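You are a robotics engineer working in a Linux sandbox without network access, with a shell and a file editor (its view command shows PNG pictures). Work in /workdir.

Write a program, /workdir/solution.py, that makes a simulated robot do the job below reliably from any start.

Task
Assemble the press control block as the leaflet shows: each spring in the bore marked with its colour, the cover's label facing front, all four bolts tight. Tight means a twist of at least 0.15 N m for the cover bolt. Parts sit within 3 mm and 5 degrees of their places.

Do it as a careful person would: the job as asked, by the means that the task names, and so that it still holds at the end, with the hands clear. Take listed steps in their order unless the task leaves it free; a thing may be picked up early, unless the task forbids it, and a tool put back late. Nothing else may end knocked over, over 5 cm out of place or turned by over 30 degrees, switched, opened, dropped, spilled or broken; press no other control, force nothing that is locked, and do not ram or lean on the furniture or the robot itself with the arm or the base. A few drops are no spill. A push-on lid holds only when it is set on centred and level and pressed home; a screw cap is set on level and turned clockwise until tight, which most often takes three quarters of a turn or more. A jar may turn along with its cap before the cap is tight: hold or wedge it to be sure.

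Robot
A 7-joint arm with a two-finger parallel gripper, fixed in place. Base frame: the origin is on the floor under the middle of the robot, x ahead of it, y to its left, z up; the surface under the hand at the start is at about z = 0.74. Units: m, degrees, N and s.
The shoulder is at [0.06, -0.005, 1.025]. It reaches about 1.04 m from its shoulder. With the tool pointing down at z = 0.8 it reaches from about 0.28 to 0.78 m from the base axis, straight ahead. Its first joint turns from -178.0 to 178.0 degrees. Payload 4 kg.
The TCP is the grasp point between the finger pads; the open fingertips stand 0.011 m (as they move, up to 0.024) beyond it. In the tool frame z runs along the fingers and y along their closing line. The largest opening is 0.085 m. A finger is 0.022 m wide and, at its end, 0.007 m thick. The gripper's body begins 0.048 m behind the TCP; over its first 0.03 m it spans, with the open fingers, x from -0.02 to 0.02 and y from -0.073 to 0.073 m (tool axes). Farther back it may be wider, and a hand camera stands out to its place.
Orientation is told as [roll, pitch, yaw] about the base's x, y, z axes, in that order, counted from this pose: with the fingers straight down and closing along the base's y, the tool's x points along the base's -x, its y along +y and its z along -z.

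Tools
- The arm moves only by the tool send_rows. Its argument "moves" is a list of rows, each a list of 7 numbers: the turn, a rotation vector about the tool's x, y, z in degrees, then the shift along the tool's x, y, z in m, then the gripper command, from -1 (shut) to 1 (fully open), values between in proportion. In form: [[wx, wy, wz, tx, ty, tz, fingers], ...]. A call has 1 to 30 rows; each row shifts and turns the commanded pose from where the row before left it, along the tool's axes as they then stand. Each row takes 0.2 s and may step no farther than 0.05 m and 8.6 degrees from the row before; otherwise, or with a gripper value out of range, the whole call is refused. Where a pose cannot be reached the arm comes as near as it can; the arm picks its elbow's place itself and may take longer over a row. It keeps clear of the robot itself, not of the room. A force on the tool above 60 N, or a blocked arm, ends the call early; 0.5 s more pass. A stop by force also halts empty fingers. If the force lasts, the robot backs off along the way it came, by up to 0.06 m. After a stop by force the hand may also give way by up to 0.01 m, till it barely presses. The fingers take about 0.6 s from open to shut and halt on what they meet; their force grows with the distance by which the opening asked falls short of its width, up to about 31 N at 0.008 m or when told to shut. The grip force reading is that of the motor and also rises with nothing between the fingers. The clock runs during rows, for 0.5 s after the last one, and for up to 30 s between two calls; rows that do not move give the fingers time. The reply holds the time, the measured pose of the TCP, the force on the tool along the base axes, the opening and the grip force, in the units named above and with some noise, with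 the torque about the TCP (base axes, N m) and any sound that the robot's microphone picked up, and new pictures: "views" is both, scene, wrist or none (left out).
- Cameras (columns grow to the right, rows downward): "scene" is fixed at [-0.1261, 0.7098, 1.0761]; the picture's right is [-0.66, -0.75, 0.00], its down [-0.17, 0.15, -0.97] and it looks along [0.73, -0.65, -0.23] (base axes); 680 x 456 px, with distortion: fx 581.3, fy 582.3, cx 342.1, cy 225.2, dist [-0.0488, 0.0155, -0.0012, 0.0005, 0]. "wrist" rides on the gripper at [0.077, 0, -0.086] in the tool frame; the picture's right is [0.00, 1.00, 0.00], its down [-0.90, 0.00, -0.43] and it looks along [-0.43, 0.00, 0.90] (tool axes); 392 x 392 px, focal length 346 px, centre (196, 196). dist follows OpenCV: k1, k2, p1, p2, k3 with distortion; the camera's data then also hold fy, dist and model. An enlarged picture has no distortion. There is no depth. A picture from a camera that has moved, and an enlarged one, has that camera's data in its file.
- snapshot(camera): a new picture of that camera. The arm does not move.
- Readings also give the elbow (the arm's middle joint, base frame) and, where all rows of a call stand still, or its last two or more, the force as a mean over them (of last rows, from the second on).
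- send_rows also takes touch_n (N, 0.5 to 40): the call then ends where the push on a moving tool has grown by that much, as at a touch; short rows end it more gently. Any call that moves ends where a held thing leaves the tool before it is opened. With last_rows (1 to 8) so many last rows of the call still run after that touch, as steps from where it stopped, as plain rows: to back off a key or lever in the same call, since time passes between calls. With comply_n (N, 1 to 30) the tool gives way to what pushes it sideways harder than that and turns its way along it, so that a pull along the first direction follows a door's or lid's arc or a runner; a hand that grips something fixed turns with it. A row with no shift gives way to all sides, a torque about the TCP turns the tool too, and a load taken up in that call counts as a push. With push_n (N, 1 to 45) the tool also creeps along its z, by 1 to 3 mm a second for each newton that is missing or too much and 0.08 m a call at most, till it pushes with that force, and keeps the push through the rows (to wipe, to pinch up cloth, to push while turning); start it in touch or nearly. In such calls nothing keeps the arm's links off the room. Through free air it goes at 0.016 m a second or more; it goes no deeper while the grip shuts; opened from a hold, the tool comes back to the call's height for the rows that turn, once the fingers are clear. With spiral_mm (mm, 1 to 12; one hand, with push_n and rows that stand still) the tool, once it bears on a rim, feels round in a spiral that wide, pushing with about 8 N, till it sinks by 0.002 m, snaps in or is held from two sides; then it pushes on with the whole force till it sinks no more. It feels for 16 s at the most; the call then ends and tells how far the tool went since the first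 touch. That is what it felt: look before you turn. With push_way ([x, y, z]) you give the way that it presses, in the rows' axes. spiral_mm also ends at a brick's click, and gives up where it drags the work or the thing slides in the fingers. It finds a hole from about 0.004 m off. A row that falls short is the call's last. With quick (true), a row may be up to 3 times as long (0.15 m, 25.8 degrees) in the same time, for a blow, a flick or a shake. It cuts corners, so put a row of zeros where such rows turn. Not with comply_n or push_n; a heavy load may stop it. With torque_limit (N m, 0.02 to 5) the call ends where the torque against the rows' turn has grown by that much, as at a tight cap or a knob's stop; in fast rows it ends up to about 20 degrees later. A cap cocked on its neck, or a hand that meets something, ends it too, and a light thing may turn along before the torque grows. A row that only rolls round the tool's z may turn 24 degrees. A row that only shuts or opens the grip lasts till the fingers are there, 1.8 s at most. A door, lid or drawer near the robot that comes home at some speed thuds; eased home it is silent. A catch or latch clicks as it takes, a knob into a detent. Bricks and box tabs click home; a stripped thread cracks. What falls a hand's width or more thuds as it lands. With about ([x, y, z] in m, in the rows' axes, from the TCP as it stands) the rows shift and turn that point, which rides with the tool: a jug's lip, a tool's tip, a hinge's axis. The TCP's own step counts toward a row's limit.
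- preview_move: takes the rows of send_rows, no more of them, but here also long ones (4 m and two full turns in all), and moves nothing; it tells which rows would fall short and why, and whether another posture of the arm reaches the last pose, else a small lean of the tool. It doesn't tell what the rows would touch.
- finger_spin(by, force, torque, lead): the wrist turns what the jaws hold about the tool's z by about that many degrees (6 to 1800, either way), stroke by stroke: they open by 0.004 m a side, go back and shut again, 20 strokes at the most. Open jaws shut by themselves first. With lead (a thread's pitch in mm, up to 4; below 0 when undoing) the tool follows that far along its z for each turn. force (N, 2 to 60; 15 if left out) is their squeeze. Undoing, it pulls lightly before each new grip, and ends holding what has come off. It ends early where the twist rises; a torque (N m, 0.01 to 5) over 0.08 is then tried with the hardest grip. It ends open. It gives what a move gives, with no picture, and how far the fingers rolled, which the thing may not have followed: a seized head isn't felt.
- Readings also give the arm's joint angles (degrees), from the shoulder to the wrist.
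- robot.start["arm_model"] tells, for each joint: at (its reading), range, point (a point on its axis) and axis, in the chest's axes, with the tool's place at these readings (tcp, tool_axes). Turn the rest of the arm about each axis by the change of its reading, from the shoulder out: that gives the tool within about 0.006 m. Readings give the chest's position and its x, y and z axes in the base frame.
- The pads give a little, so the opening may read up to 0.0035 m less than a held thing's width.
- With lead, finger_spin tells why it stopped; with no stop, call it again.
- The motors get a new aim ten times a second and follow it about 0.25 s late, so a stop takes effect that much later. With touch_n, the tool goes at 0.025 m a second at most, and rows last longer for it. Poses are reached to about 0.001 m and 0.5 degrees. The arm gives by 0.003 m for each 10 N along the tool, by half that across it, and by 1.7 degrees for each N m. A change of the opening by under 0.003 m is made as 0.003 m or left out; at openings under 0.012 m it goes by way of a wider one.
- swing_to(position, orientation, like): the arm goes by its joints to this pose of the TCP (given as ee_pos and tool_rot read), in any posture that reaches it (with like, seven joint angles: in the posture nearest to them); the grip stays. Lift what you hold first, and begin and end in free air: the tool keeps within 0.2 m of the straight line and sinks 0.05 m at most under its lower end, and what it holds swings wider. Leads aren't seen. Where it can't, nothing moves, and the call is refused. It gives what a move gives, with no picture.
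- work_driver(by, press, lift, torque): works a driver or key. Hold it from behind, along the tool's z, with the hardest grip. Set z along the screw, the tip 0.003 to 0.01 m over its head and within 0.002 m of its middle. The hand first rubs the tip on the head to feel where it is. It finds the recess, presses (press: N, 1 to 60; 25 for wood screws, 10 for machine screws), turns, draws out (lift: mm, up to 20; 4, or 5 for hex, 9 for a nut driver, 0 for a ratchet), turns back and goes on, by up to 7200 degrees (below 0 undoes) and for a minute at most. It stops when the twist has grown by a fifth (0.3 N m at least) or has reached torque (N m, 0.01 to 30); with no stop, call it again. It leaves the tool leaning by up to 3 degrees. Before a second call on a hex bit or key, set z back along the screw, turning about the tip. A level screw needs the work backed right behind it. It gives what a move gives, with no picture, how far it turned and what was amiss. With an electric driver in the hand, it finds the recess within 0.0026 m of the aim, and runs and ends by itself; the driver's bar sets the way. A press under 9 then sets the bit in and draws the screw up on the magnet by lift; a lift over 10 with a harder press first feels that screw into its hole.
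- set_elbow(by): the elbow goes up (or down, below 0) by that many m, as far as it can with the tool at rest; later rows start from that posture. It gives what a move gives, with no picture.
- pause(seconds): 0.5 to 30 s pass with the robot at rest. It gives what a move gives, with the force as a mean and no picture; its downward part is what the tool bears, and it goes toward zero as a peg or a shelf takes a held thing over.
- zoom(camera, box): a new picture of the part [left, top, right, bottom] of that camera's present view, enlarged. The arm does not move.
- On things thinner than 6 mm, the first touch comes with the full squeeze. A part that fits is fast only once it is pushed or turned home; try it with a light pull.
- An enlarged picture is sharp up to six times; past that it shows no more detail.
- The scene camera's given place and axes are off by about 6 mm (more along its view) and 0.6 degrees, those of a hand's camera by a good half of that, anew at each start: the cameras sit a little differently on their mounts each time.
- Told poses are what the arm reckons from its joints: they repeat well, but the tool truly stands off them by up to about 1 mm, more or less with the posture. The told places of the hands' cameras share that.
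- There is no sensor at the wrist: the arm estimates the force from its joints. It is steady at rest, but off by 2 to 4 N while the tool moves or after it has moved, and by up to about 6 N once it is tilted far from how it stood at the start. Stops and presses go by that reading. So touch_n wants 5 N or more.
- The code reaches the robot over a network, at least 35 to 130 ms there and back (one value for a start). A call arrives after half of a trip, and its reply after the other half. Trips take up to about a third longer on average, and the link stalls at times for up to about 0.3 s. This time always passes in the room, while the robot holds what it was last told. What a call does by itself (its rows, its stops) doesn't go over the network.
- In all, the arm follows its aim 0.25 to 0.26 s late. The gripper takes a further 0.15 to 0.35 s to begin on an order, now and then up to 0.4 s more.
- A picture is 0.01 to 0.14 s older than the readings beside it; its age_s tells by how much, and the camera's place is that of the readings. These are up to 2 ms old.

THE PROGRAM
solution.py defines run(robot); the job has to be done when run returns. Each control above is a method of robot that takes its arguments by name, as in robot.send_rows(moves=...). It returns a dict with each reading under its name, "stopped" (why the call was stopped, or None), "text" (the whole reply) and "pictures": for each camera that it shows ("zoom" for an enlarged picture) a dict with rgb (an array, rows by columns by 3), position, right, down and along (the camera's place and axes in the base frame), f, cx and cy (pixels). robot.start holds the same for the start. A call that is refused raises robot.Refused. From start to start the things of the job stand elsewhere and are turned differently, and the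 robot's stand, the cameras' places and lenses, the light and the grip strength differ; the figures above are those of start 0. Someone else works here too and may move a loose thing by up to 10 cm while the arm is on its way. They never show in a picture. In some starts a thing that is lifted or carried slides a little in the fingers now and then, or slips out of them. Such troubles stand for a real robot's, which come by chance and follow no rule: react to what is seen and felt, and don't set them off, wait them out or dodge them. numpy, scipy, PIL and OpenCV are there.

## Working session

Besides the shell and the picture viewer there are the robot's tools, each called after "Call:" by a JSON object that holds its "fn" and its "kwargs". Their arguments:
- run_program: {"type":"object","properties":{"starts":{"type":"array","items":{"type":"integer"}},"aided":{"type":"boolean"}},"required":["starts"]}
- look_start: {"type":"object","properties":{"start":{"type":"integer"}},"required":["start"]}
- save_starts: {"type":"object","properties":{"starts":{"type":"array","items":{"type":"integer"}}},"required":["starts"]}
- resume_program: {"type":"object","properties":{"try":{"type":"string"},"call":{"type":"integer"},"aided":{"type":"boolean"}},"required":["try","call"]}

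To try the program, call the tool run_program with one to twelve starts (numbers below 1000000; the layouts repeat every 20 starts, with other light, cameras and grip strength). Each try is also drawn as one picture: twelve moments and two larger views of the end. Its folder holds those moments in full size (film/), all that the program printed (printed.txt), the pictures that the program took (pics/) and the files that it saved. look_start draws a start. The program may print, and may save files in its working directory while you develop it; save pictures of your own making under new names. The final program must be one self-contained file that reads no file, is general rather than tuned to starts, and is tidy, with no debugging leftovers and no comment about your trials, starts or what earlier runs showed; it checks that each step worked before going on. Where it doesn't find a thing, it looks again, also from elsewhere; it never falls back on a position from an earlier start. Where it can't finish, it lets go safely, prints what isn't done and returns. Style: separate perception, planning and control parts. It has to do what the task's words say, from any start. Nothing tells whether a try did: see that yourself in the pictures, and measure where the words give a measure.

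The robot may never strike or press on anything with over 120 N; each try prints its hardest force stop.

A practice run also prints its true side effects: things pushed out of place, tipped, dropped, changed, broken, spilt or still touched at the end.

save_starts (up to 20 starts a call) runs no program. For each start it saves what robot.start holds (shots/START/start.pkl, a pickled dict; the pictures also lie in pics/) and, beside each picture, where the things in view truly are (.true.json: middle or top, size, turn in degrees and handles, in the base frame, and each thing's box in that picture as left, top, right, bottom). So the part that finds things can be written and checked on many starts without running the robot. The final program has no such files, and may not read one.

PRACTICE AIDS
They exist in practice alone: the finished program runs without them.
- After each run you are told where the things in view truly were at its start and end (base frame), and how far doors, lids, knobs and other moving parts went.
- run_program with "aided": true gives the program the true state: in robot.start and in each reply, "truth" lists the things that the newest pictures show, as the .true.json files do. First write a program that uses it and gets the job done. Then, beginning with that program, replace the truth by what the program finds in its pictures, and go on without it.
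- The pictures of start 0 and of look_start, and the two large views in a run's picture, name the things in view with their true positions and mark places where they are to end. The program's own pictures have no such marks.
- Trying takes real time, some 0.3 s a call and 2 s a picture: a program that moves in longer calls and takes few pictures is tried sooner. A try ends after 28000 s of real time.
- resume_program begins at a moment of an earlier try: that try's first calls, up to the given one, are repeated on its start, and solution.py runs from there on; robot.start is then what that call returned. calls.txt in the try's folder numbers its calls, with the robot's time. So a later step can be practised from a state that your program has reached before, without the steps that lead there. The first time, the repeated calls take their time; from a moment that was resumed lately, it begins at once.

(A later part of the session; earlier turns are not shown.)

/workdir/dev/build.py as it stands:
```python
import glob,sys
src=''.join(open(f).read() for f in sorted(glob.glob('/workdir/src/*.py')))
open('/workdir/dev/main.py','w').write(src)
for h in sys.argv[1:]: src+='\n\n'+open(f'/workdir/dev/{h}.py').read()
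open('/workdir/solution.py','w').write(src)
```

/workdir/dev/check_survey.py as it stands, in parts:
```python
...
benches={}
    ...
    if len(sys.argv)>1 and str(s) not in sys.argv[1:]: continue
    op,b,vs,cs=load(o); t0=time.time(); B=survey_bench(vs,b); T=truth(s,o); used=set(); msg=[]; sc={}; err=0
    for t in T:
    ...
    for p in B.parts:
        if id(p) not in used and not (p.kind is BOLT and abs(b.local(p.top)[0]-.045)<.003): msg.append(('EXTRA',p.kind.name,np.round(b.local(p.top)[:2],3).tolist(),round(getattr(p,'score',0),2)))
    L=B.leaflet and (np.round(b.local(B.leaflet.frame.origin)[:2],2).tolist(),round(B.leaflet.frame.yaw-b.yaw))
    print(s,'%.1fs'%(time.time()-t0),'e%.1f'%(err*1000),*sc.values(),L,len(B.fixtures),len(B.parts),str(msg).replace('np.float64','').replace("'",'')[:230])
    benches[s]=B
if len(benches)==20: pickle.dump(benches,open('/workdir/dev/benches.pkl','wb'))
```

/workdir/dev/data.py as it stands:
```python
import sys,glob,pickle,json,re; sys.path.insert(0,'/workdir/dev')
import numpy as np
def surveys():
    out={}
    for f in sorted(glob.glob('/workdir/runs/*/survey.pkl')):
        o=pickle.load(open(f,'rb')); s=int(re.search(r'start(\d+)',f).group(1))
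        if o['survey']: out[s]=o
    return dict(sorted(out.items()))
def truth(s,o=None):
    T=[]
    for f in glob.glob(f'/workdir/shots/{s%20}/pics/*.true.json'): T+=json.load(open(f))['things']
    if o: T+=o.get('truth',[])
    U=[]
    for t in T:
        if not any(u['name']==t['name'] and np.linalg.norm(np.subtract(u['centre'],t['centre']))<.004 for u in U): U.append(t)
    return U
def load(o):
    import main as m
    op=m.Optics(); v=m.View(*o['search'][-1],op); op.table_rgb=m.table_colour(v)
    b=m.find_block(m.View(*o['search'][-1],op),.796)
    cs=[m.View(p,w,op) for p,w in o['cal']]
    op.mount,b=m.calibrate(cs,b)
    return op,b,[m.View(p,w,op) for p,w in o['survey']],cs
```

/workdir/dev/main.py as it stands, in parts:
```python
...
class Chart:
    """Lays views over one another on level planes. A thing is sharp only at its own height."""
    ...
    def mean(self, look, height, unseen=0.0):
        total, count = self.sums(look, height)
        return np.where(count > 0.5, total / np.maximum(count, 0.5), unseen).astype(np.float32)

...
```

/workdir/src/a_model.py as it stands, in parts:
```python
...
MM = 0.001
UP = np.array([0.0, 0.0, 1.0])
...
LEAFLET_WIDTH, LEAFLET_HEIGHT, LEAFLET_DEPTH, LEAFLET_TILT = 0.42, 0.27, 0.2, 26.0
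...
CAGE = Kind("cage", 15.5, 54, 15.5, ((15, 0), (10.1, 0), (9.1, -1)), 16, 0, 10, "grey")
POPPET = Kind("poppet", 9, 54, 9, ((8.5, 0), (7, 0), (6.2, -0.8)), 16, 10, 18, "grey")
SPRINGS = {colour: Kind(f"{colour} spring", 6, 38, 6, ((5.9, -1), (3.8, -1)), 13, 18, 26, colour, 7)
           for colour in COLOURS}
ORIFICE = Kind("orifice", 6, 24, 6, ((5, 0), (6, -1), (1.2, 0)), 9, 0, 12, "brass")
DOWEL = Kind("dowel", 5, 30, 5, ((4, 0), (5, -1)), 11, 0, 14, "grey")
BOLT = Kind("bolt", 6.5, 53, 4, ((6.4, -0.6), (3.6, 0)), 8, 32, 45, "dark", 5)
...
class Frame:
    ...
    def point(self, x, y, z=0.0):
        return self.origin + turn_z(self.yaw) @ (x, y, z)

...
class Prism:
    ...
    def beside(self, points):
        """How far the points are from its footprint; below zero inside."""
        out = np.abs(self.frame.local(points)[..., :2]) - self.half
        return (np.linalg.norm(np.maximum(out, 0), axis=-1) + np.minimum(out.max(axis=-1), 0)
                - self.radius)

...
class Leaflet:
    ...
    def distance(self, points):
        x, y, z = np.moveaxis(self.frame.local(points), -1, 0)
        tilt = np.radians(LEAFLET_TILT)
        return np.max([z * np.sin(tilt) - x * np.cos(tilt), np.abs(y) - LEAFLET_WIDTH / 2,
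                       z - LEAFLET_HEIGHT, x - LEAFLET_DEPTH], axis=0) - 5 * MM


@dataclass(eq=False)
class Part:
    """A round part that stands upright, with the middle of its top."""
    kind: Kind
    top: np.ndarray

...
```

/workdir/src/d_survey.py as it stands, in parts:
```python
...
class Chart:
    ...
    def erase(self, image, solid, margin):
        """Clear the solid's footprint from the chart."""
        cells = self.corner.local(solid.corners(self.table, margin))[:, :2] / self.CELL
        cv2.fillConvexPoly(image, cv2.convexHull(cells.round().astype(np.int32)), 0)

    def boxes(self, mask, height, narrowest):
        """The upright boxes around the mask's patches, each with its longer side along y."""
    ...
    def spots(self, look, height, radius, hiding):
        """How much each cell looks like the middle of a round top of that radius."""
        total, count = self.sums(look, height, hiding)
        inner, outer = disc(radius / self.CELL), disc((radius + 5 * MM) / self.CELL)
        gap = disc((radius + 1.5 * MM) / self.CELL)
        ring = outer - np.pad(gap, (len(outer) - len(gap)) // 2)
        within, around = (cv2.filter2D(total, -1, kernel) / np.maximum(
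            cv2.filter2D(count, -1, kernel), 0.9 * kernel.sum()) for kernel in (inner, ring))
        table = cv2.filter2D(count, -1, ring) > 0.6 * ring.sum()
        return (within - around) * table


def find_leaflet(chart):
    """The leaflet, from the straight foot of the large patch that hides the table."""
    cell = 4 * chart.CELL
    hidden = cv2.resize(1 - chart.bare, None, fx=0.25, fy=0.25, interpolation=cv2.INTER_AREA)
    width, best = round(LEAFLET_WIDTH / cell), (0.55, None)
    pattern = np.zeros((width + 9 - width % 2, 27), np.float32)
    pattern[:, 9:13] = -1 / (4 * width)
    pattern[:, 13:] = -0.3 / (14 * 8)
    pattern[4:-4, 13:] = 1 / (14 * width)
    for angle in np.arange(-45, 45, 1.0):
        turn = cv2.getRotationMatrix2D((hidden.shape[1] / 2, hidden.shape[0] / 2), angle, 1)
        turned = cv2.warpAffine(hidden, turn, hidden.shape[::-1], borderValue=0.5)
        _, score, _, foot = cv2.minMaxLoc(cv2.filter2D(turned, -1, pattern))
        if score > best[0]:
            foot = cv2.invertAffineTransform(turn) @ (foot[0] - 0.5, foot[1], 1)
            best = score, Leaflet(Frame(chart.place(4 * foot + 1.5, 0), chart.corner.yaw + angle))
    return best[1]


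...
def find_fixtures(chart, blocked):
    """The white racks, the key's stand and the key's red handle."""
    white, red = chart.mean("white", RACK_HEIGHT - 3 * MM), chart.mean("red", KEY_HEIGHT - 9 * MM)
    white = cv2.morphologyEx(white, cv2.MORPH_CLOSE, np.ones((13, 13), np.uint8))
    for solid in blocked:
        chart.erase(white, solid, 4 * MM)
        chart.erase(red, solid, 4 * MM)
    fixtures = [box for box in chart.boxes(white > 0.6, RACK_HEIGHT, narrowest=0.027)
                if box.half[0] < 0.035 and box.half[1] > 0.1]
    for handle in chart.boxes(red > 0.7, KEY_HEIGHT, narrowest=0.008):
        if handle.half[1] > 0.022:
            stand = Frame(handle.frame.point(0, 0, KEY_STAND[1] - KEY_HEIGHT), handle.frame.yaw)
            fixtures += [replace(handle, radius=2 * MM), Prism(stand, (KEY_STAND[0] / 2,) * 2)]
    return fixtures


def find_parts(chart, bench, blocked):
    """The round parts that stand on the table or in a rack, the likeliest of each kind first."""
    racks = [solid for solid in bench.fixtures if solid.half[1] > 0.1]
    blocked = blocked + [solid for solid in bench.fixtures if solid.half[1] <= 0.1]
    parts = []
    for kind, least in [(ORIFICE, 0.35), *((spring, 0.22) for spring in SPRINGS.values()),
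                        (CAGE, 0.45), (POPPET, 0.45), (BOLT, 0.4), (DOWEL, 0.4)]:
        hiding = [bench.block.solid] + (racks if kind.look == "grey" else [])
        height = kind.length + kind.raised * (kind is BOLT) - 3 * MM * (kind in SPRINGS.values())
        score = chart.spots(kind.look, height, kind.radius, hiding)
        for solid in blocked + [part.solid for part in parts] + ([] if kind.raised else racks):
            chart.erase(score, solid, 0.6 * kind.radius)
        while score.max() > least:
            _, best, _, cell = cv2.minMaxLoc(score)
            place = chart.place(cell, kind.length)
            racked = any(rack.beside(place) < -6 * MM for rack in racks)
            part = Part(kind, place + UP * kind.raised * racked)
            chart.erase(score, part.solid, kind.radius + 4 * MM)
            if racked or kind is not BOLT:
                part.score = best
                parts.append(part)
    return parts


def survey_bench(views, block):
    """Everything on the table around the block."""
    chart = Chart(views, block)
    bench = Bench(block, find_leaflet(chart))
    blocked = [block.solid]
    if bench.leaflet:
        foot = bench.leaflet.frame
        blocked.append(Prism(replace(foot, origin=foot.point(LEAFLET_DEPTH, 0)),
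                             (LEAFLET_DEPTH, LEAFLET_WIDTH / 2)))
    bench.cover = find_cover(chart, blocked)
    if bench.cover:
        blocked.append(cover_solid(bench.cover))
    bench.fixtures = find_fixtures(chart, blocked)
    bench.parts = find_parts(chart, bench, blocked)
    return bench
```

```bash
cd /workdir/dev; python3 - <<'E'
from data import *; from main import *
S=surveys(); ims=[]
op,b,vs,cs=load(S[8]); c=Chart(vs,b); ims.append(np.dstack([c.bare.T[::-1,::-1]]*3)[:400,100:-100]*255)
for s in (4,19):
    op,b,vs,cs=load(S[s]); c=Chart(vs,b)
    a=np.dstack([c.mean('dark',.058).T,c.mean('dark',.058).T,c.mean('grey',.03).T])[::-1,::-1][190:290,470:790]*255
    ims.append(cv2.resize(a,(ims[0].shape[1],200)))
cv2.imwrite('t.png',np.vstack(ims).astype(np.uint8)[...,::-1])
E
```

```text
(no output)
```

View /workdir/dev/t.png

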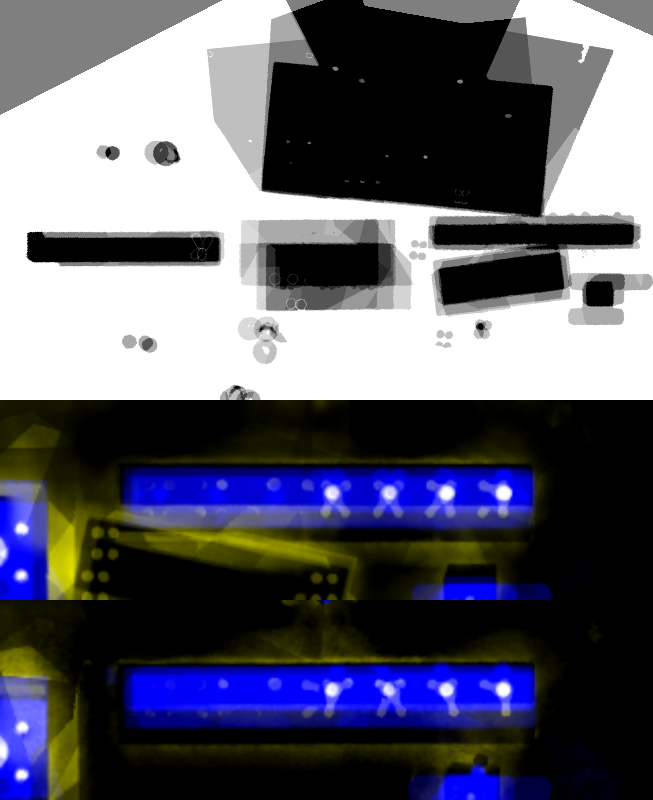

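```bash
cd /workdir; python3 - <<'E'
p='src/d_survey.py'; s=open(p).read()
a=s.index('def find_parts'); b=s.index('def survey_bench')
s=s[:a]+'''def find_parts(chart, bench, blocked, least):
    """The round parts that stand on the table or in a rack, the likeliest first."""
    racks = [solid for solid in bench.fixtures if solid.half[1] > 0.1]
    blocked = blocked + [solid for solid in bench.fixtures if solid.half[1] <= 0.1]
    tall = [solid for solid in (bench.block.solid, bench.leaflet) if solid]
    scores = {}
    for kind, height, weight in [(CAGE, 54, 1.15), (POPPET, 54, 1.0), (DOWEL, 30, 1.0),
                                 (ORIFICE, 24, 1.4), (BOLT, 58, 1.35),
                                 *((spring, 35, 1.3) for spring in SPRINGS.values())]:
        hiding = tall + racks * (kind.look == "grey")
        scores[kind] = weight * chart.spots(kind.look, height * MM, kind.radius, hiding)
        for solid in blocked + racks * (not kind.raised):
            chart.erase(scores[kind], solid, 0.6 * kind.radius)
    parts = []
    while True:
        kind = max(scores, key=lambda kind: scores[kind].max())
        _, best, _, cell = cv2.minMaxLoc(scores[kind])
        if best < least:
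            return parts
        place = chart.place(cell, kind.length)
        racked = any(rack.beside(place) < -6 * MM for rack in racks)
        part = Part(kind, place + UP * kind.raised * racked)
        real = racked or kind is not BOLT
        for other in scores if real else [kind]:
            chart.erase(scores[other], part.solid, other.radius)
        if real:
            part.score = best
            parts.append(part)


'''+s[b:]
s=s.replace("def survey_bench(views, block):","def survey_bench(views, block, least=0.45):").replace("find_parts(chart, bench, blocked)","find_parts(chart, bench, blocked, least)")
s=s.replace('''        table = cv2.filter2D(count, -1, ring) > 0.6 * ring.sum()
        return (within - around) * table
''','''        return (within - around) * (cv2.filter2D(count, -1, ring) > 0.8 * ring.sum())
''')
open(p,'w').write(s)
p='src/a_model.py'; s=open(p).read()
s=s.replace('''axis=0) - 5 * MM
''','''axis=0) - 5 * MM

    def corners(self, floor, margin=0.0):
        half, margin = LEAFLET_WIDTH / 2 + 0.01, margin + 0.01
        outline = ((-margin, floor - self.frame.origin[2]), (LEAFLET_DEPTH, 0),
                   (LEAFLET_HEIGHT * np.tan(np.radians(LEAFLET_TILT)), LEAFLET_HEIGHT + margin))
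        return np.array([self.frame.point(x, y, z) for x, z in outline for y in (-half, half)])
''')
open(p,'w').write(s)
p='dev/check_survey.py'; s=open(p).read()
s=s.replace("survey_bench(vs,b)","survey_bench(vs,b,.3)").replace("*sc.values()","*[k[:2]+str(v) for k,v in sorted(sc.items())]").replace("[:230]","[:170]").replace(".045)<.003",".045)<.004").replace(",L,len",",len")
s=s.replace("    benches[s]=B","    B.parts=[p for p in B.parts if p.score>.45]; benches[s]=B")
open(p,'w').write(s)
E
python3 dev/build.py; cd dev; python3 check_survey.py
```

```text
0 3.3s e2.1 bo0.7 ca0.9 do0.79 po0.91 ri1 sp0.88 4 19 [(EXTRA, bolt, [0.029, 0.416], 0.37), (EXTRA, bolt, [0.05, -0.269], 0.32), (EXTRA, bolt, [0.029, 0.376], 0.31)]
1 2.8s e2.7 bo0.72 ca0.8 do0.82 po0.87 ri1 sp0.84 4 17 [(EXTRA, bolt, [0.035, 0.418], 0.32)]
2 3.0s e1.9 bo0.73 ca0.98 do0.78 po0.88 ri1 sp0.87 4 17 [(EXTRA, bolt, [0.035, 0.416], 0.4)]
3 3.2s e4.0 bo0.63 ca0.9 do0.6 po0.84 ri0.97 sp0.81 4 16 []
4 3.0s e2.0 bo0.69 ca0.93 do0.67 po0.84 ri0.61 sp0.84 4 18 [(EXTRA, bolt, [0.03, 0.413], 0.32), (EXTRA, bolt, [0.031, 0.372], 0.3)]
5 3.0s e3.0 bo0.7 ca0.9 do0.77 po0.9 ri1 sp0.84 4 18 [(EXTRA, bolt, [0.03, 0.416], 0.41), (EXTRA, poppet, [0.041, -0.472], 0.32)]
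6 3.1s e3.1 bo0.68 ca0.87 do0.69 po0.88 ri0.9 sp0.79 4 16 []
7 2.9s e1.2 bo0.71 ca0.91 do0.73 po0.88 ri0.84 sp0.83 4 17 [(EXTRA, bolt, [0.032, 0.415], 0.36)]
8 2.8s e4.0 bo0.44 ca0.88 do0.7 po0.84 ri0.71 sp0.82 4 22 [(EXTRA, bolt, [0.053, -0.266], 0.83), (EXTRA, bolt, [0.072, -0.268], 0.61), (EXTRA, bolt, [0.073, -0.242], 0.48), (EXTRA, bolt, [0.073, -0.29], 0.46), (EXTRA, bolt, [0.0
9 2.9s e1.5 bo0.73 ca0.97 do0.77 po0.81 ri1 sp0.82 4 17 [(EXTRA, bolt, [0.033, 0.416], 0.36)]
10 2.6s e2.1 bo0.74 ca0.9 do0.66 po0.82 ri0.75 sp0.82 4 16 []
11 2.7s e1.2 bo0.75 ca0.89 do0.84 po0.88 ri0.97 sp0.84 4 17 [(EXTRA, bolt, [0.032, 0.415], 0.32)]
12 3.1s e1.6 bo0.72 ca0.96 do0.69 po0.85 ri1 sp0.85 4 16 []
13 2.9s e2.1 bo0.77 ca0.85 do0.66 po0.8 ri1 sp0.83 4 17 [(EXTRA, bolt, [0.034, 0.416], 0.36)]
14 2.9s e2.6 bo0.66 ca0.93 do0.76 po0.85 ri0.72 sp0.86 4 17 [(EXTRA, bolt, [0.032, 0.371], 0.31)]
15 3.0s e3.1 bo0.63 ca0.9 do0.74 po0.87 ri0.82 sp0.79 4 16 []
16 3.2s e2.2 bo0.68 ca0.83 do0.8 po0.89 ri0.87 sp0.84 4 16 []
17 3.7s e1.9 bo0.73 ca0.93 do0.8 po0.84 ri1 sp0.81 4 17 [(EXTRA, dowel, [-0.277, 0.347], 0.31)]
18 4.3s e2.3 bo0.63 ca0.89 do0.76 po0.86 ri0.81 sp0.81 4 17 [(EXTRA, bolt, [0.036, 0.416], 0.34)]
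19 3.8s e1.8 bo0.53 ca0.87 do0.46 po0.87 ri0.82 sp0.85 4 17 [(EXTRA, bolt, [0.027, 0.418], 0.42)]
```

```bash
cd /workdir; python3 - <<'E'
p='src/d_survey.py'; s=open(p).read()
s=s.replace('''    pattern[:, 9:13] = -1 / (4 * width)
''','''    pattern[:, 11:13] = -1 / (2 * width)
''')
s=s.replace("np.arange(-45, 45, 1.0)","np.arange(-45, 45, 0.5)")
s=s.replace("racked = any(rack.beside(place) < -6 * MM for rack in racks)","racked = any(rack.beside(place) < -11 * MM for rack in racks)")
s=s.replace("chart.erase(white, solid, 4 * MM)\n        chart.erase(red, solid, 4 * MM)","chart.erase(white, solid, 8 * MM)\n        chart.erase(red, solid, 4 * MM)")
s=s.replace('''    white = cv2.morphologyEx(white, cv2.MORPH_CLOSE, np.ones((13, 13), np.uint8))
''','').replace('''    fixtures = [box for box in chart.boxes(white''','''    white = cv2.morphologyEx(white, cv2.MORPH_CLOSE, np.ones((13, 13), np.uint8))
    fixtures = [box for box in chart.boxes(white''')
open(p,'w').write(s)
p='src/a_model.py'; s=open(p).read()
s=s.replace("half, margin = LEAFLET_WIDTH / 2 + 0.01, margin + 0.01","half = LEAFLET_WIDTH / 2 + 0.012").replace("LEAFLET_HEIGHT + margin))","LEAFLET_HEIGHT + 0.01))")
open(p,'w').write(s)
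p='dev/check_survey.py'; s=open(p).read()
s=s.replace(",len(B.fixtures)",",L,[int(f.half[0]*2000) for f in B.fixtures[:2]],len(B.fixtures)").replace("[:170]","[:120]")
open(p,'w').write(s)
E
python3 dev/build.py; cd dev; python3 check_survey.py
```

```text
0 3.9s e2.1 bo0.7 ca0.9 do0.79 po0.91 ri1 sp0.88 ([0.18, 0.13], 0) [37, 34] 4 19 [(EXTRA, bolt, [0.029, 0.416], 0.37), (EXTRA, bolt, [0.05, -0.269], 0.32), (EXTRA, bolt, [0.029, 0.376], 0.31)]
1 3.8s e2.7 bo0.72 ca0.8 do0.82 po0.87 ri1 sp0.84 ([0.16, -0.04], -13) [39, 32] 4 16 []
2 3.5s e1.9 bo0.73 ca0.98 do0.78 po0.88 ri1 sp0.87 ([0.22, 0.03], -16) [43, 36] 4 16 []
3 3.7s e4.0 bo0.63 ca0.9 do0.6 po0.84 ri0.97 sp0.81 ([0.22, -0.08], -6) [40, 34] 4 16 []
4 3.4s e2.0 bo0.69 ca0.93 do0.67 po0.84 ri0.61 sp0.84 ([0.23, 0.06], -6) [37, 31] 4 18 [(EXTRA, bolt, [0.03, 0.413], 0.32), (EXTRA, bolt, [0.031, 0.372], 0.3)]
5 3.9s e3.0 bo0.7 ca0.9 do0.77 po0.9 ri1 sp0.84 ([0.18, 0.02], 12) [39, 35] 4 18 [(EXTRA, bolt, [0.03, 0.416], 0.41), (EXTRA, poppet, [0.041, -0.472], 0.32)]
6 3.3s e3.1 bo0.68 ca0.87 do0.69 po0.88 ri0.9 sp0.79 ([0.19, 0.11], 10) [39, 34] 4 16 []
7 3.8s e1.2 bo0.71 ca0.91 do0.73 po0.88 ri0.84 sp0.83 ([0.18, 0.13], 8) [41, 32] 4 17 [(EXTRA, bolt, [0.032, 0.415], 0.36)]
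8 3.2s e3.2 bo0.5 ca0.88 do0.7 po0.84 ri0.71 sp0.82 ([0.09, -0.12], -4) [43, 34] 4 18 [(EXTRA, bolt, [0.053, -0.266], 0.77), (EXTRA, dowel, [0.164, 0.317], 0.37)]
9 3.5s e1.5 bo0.73 ca0.97 do0.77 po0.81 ri1 sp0.82 ([0.22, -0.01], -16) [37, 34] 4 16 []
10 3.6s e2.1 bo0.74 ca0.9 do0.66 po0.82 ri0.75 sp0.82 ([0.19, 0.09], 4) [39, 33] 4 16 []
11 3.1s e1.2 bo0.75 ca0.89 do0.84 po0.88 ri0.97 sp0.84 ([0.2, 0.09], -2) [40, 36] 4 17 [(EXTRA, bolt, [0.032, 0.415], 0.32)]
12 3.3s e1.6 bo0.72 ca0.96 do0.69 po0.85 ri1 sp0.85 ([0.2, 0.1], -10) [41, 35] 4 16 []
13 3.3s e2.1 bo0.77 ca0.85 do0.66 po0.8 ri1 sp0.83 ([0.19, 0.04], -10) [37, 31] 4 16 []
14 3.5s e2.6 bo0.66 ca0.93 do0.76 po0.85 ri0.72 sp0.86 ([0.21, -0.09], 0) [44, 36] 4 17 [(EXTRA, bolt, [0.032, 0.371], 0.31)]
15 3.3s e3.1 bo0.63 ca0.9 do0.74 po0.87 ri0.82 sp0.79 ([0.22, 0.14], -16) [43, 34] 4 16 []
16 3.0s e2.2 bo0.68 ca0.83 do0.8 po0.89 ri0.87 sp0.84 ([0.2, -0.15], 17) [39, 35] 4 16 []
17 2.9s e1.9 bo0.73 ca0.93 do0.8 po0.84 ri1 sp0.81 ([0.2, 0.07], -13) [37, 33] 4 17 [(EXTRA, dowel, [-0.277, 0.347], 0.31)]
18 3.0s e2.3 bo0.63 ca0.89 do0.76 po0.86 ri0.81 sp0.81 ([0.23, -0.12], 19) [39, 35] 4 16 []
19 2.7s e1.8 bo0.53 ca0.87 do0.46 po0.87 ri0.82 sp0.85 ([0.23, 0.02], 6) [39, 34] 4 17 [(EXTRA, bolt, [0.027, 0.418], 0.42)]
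```

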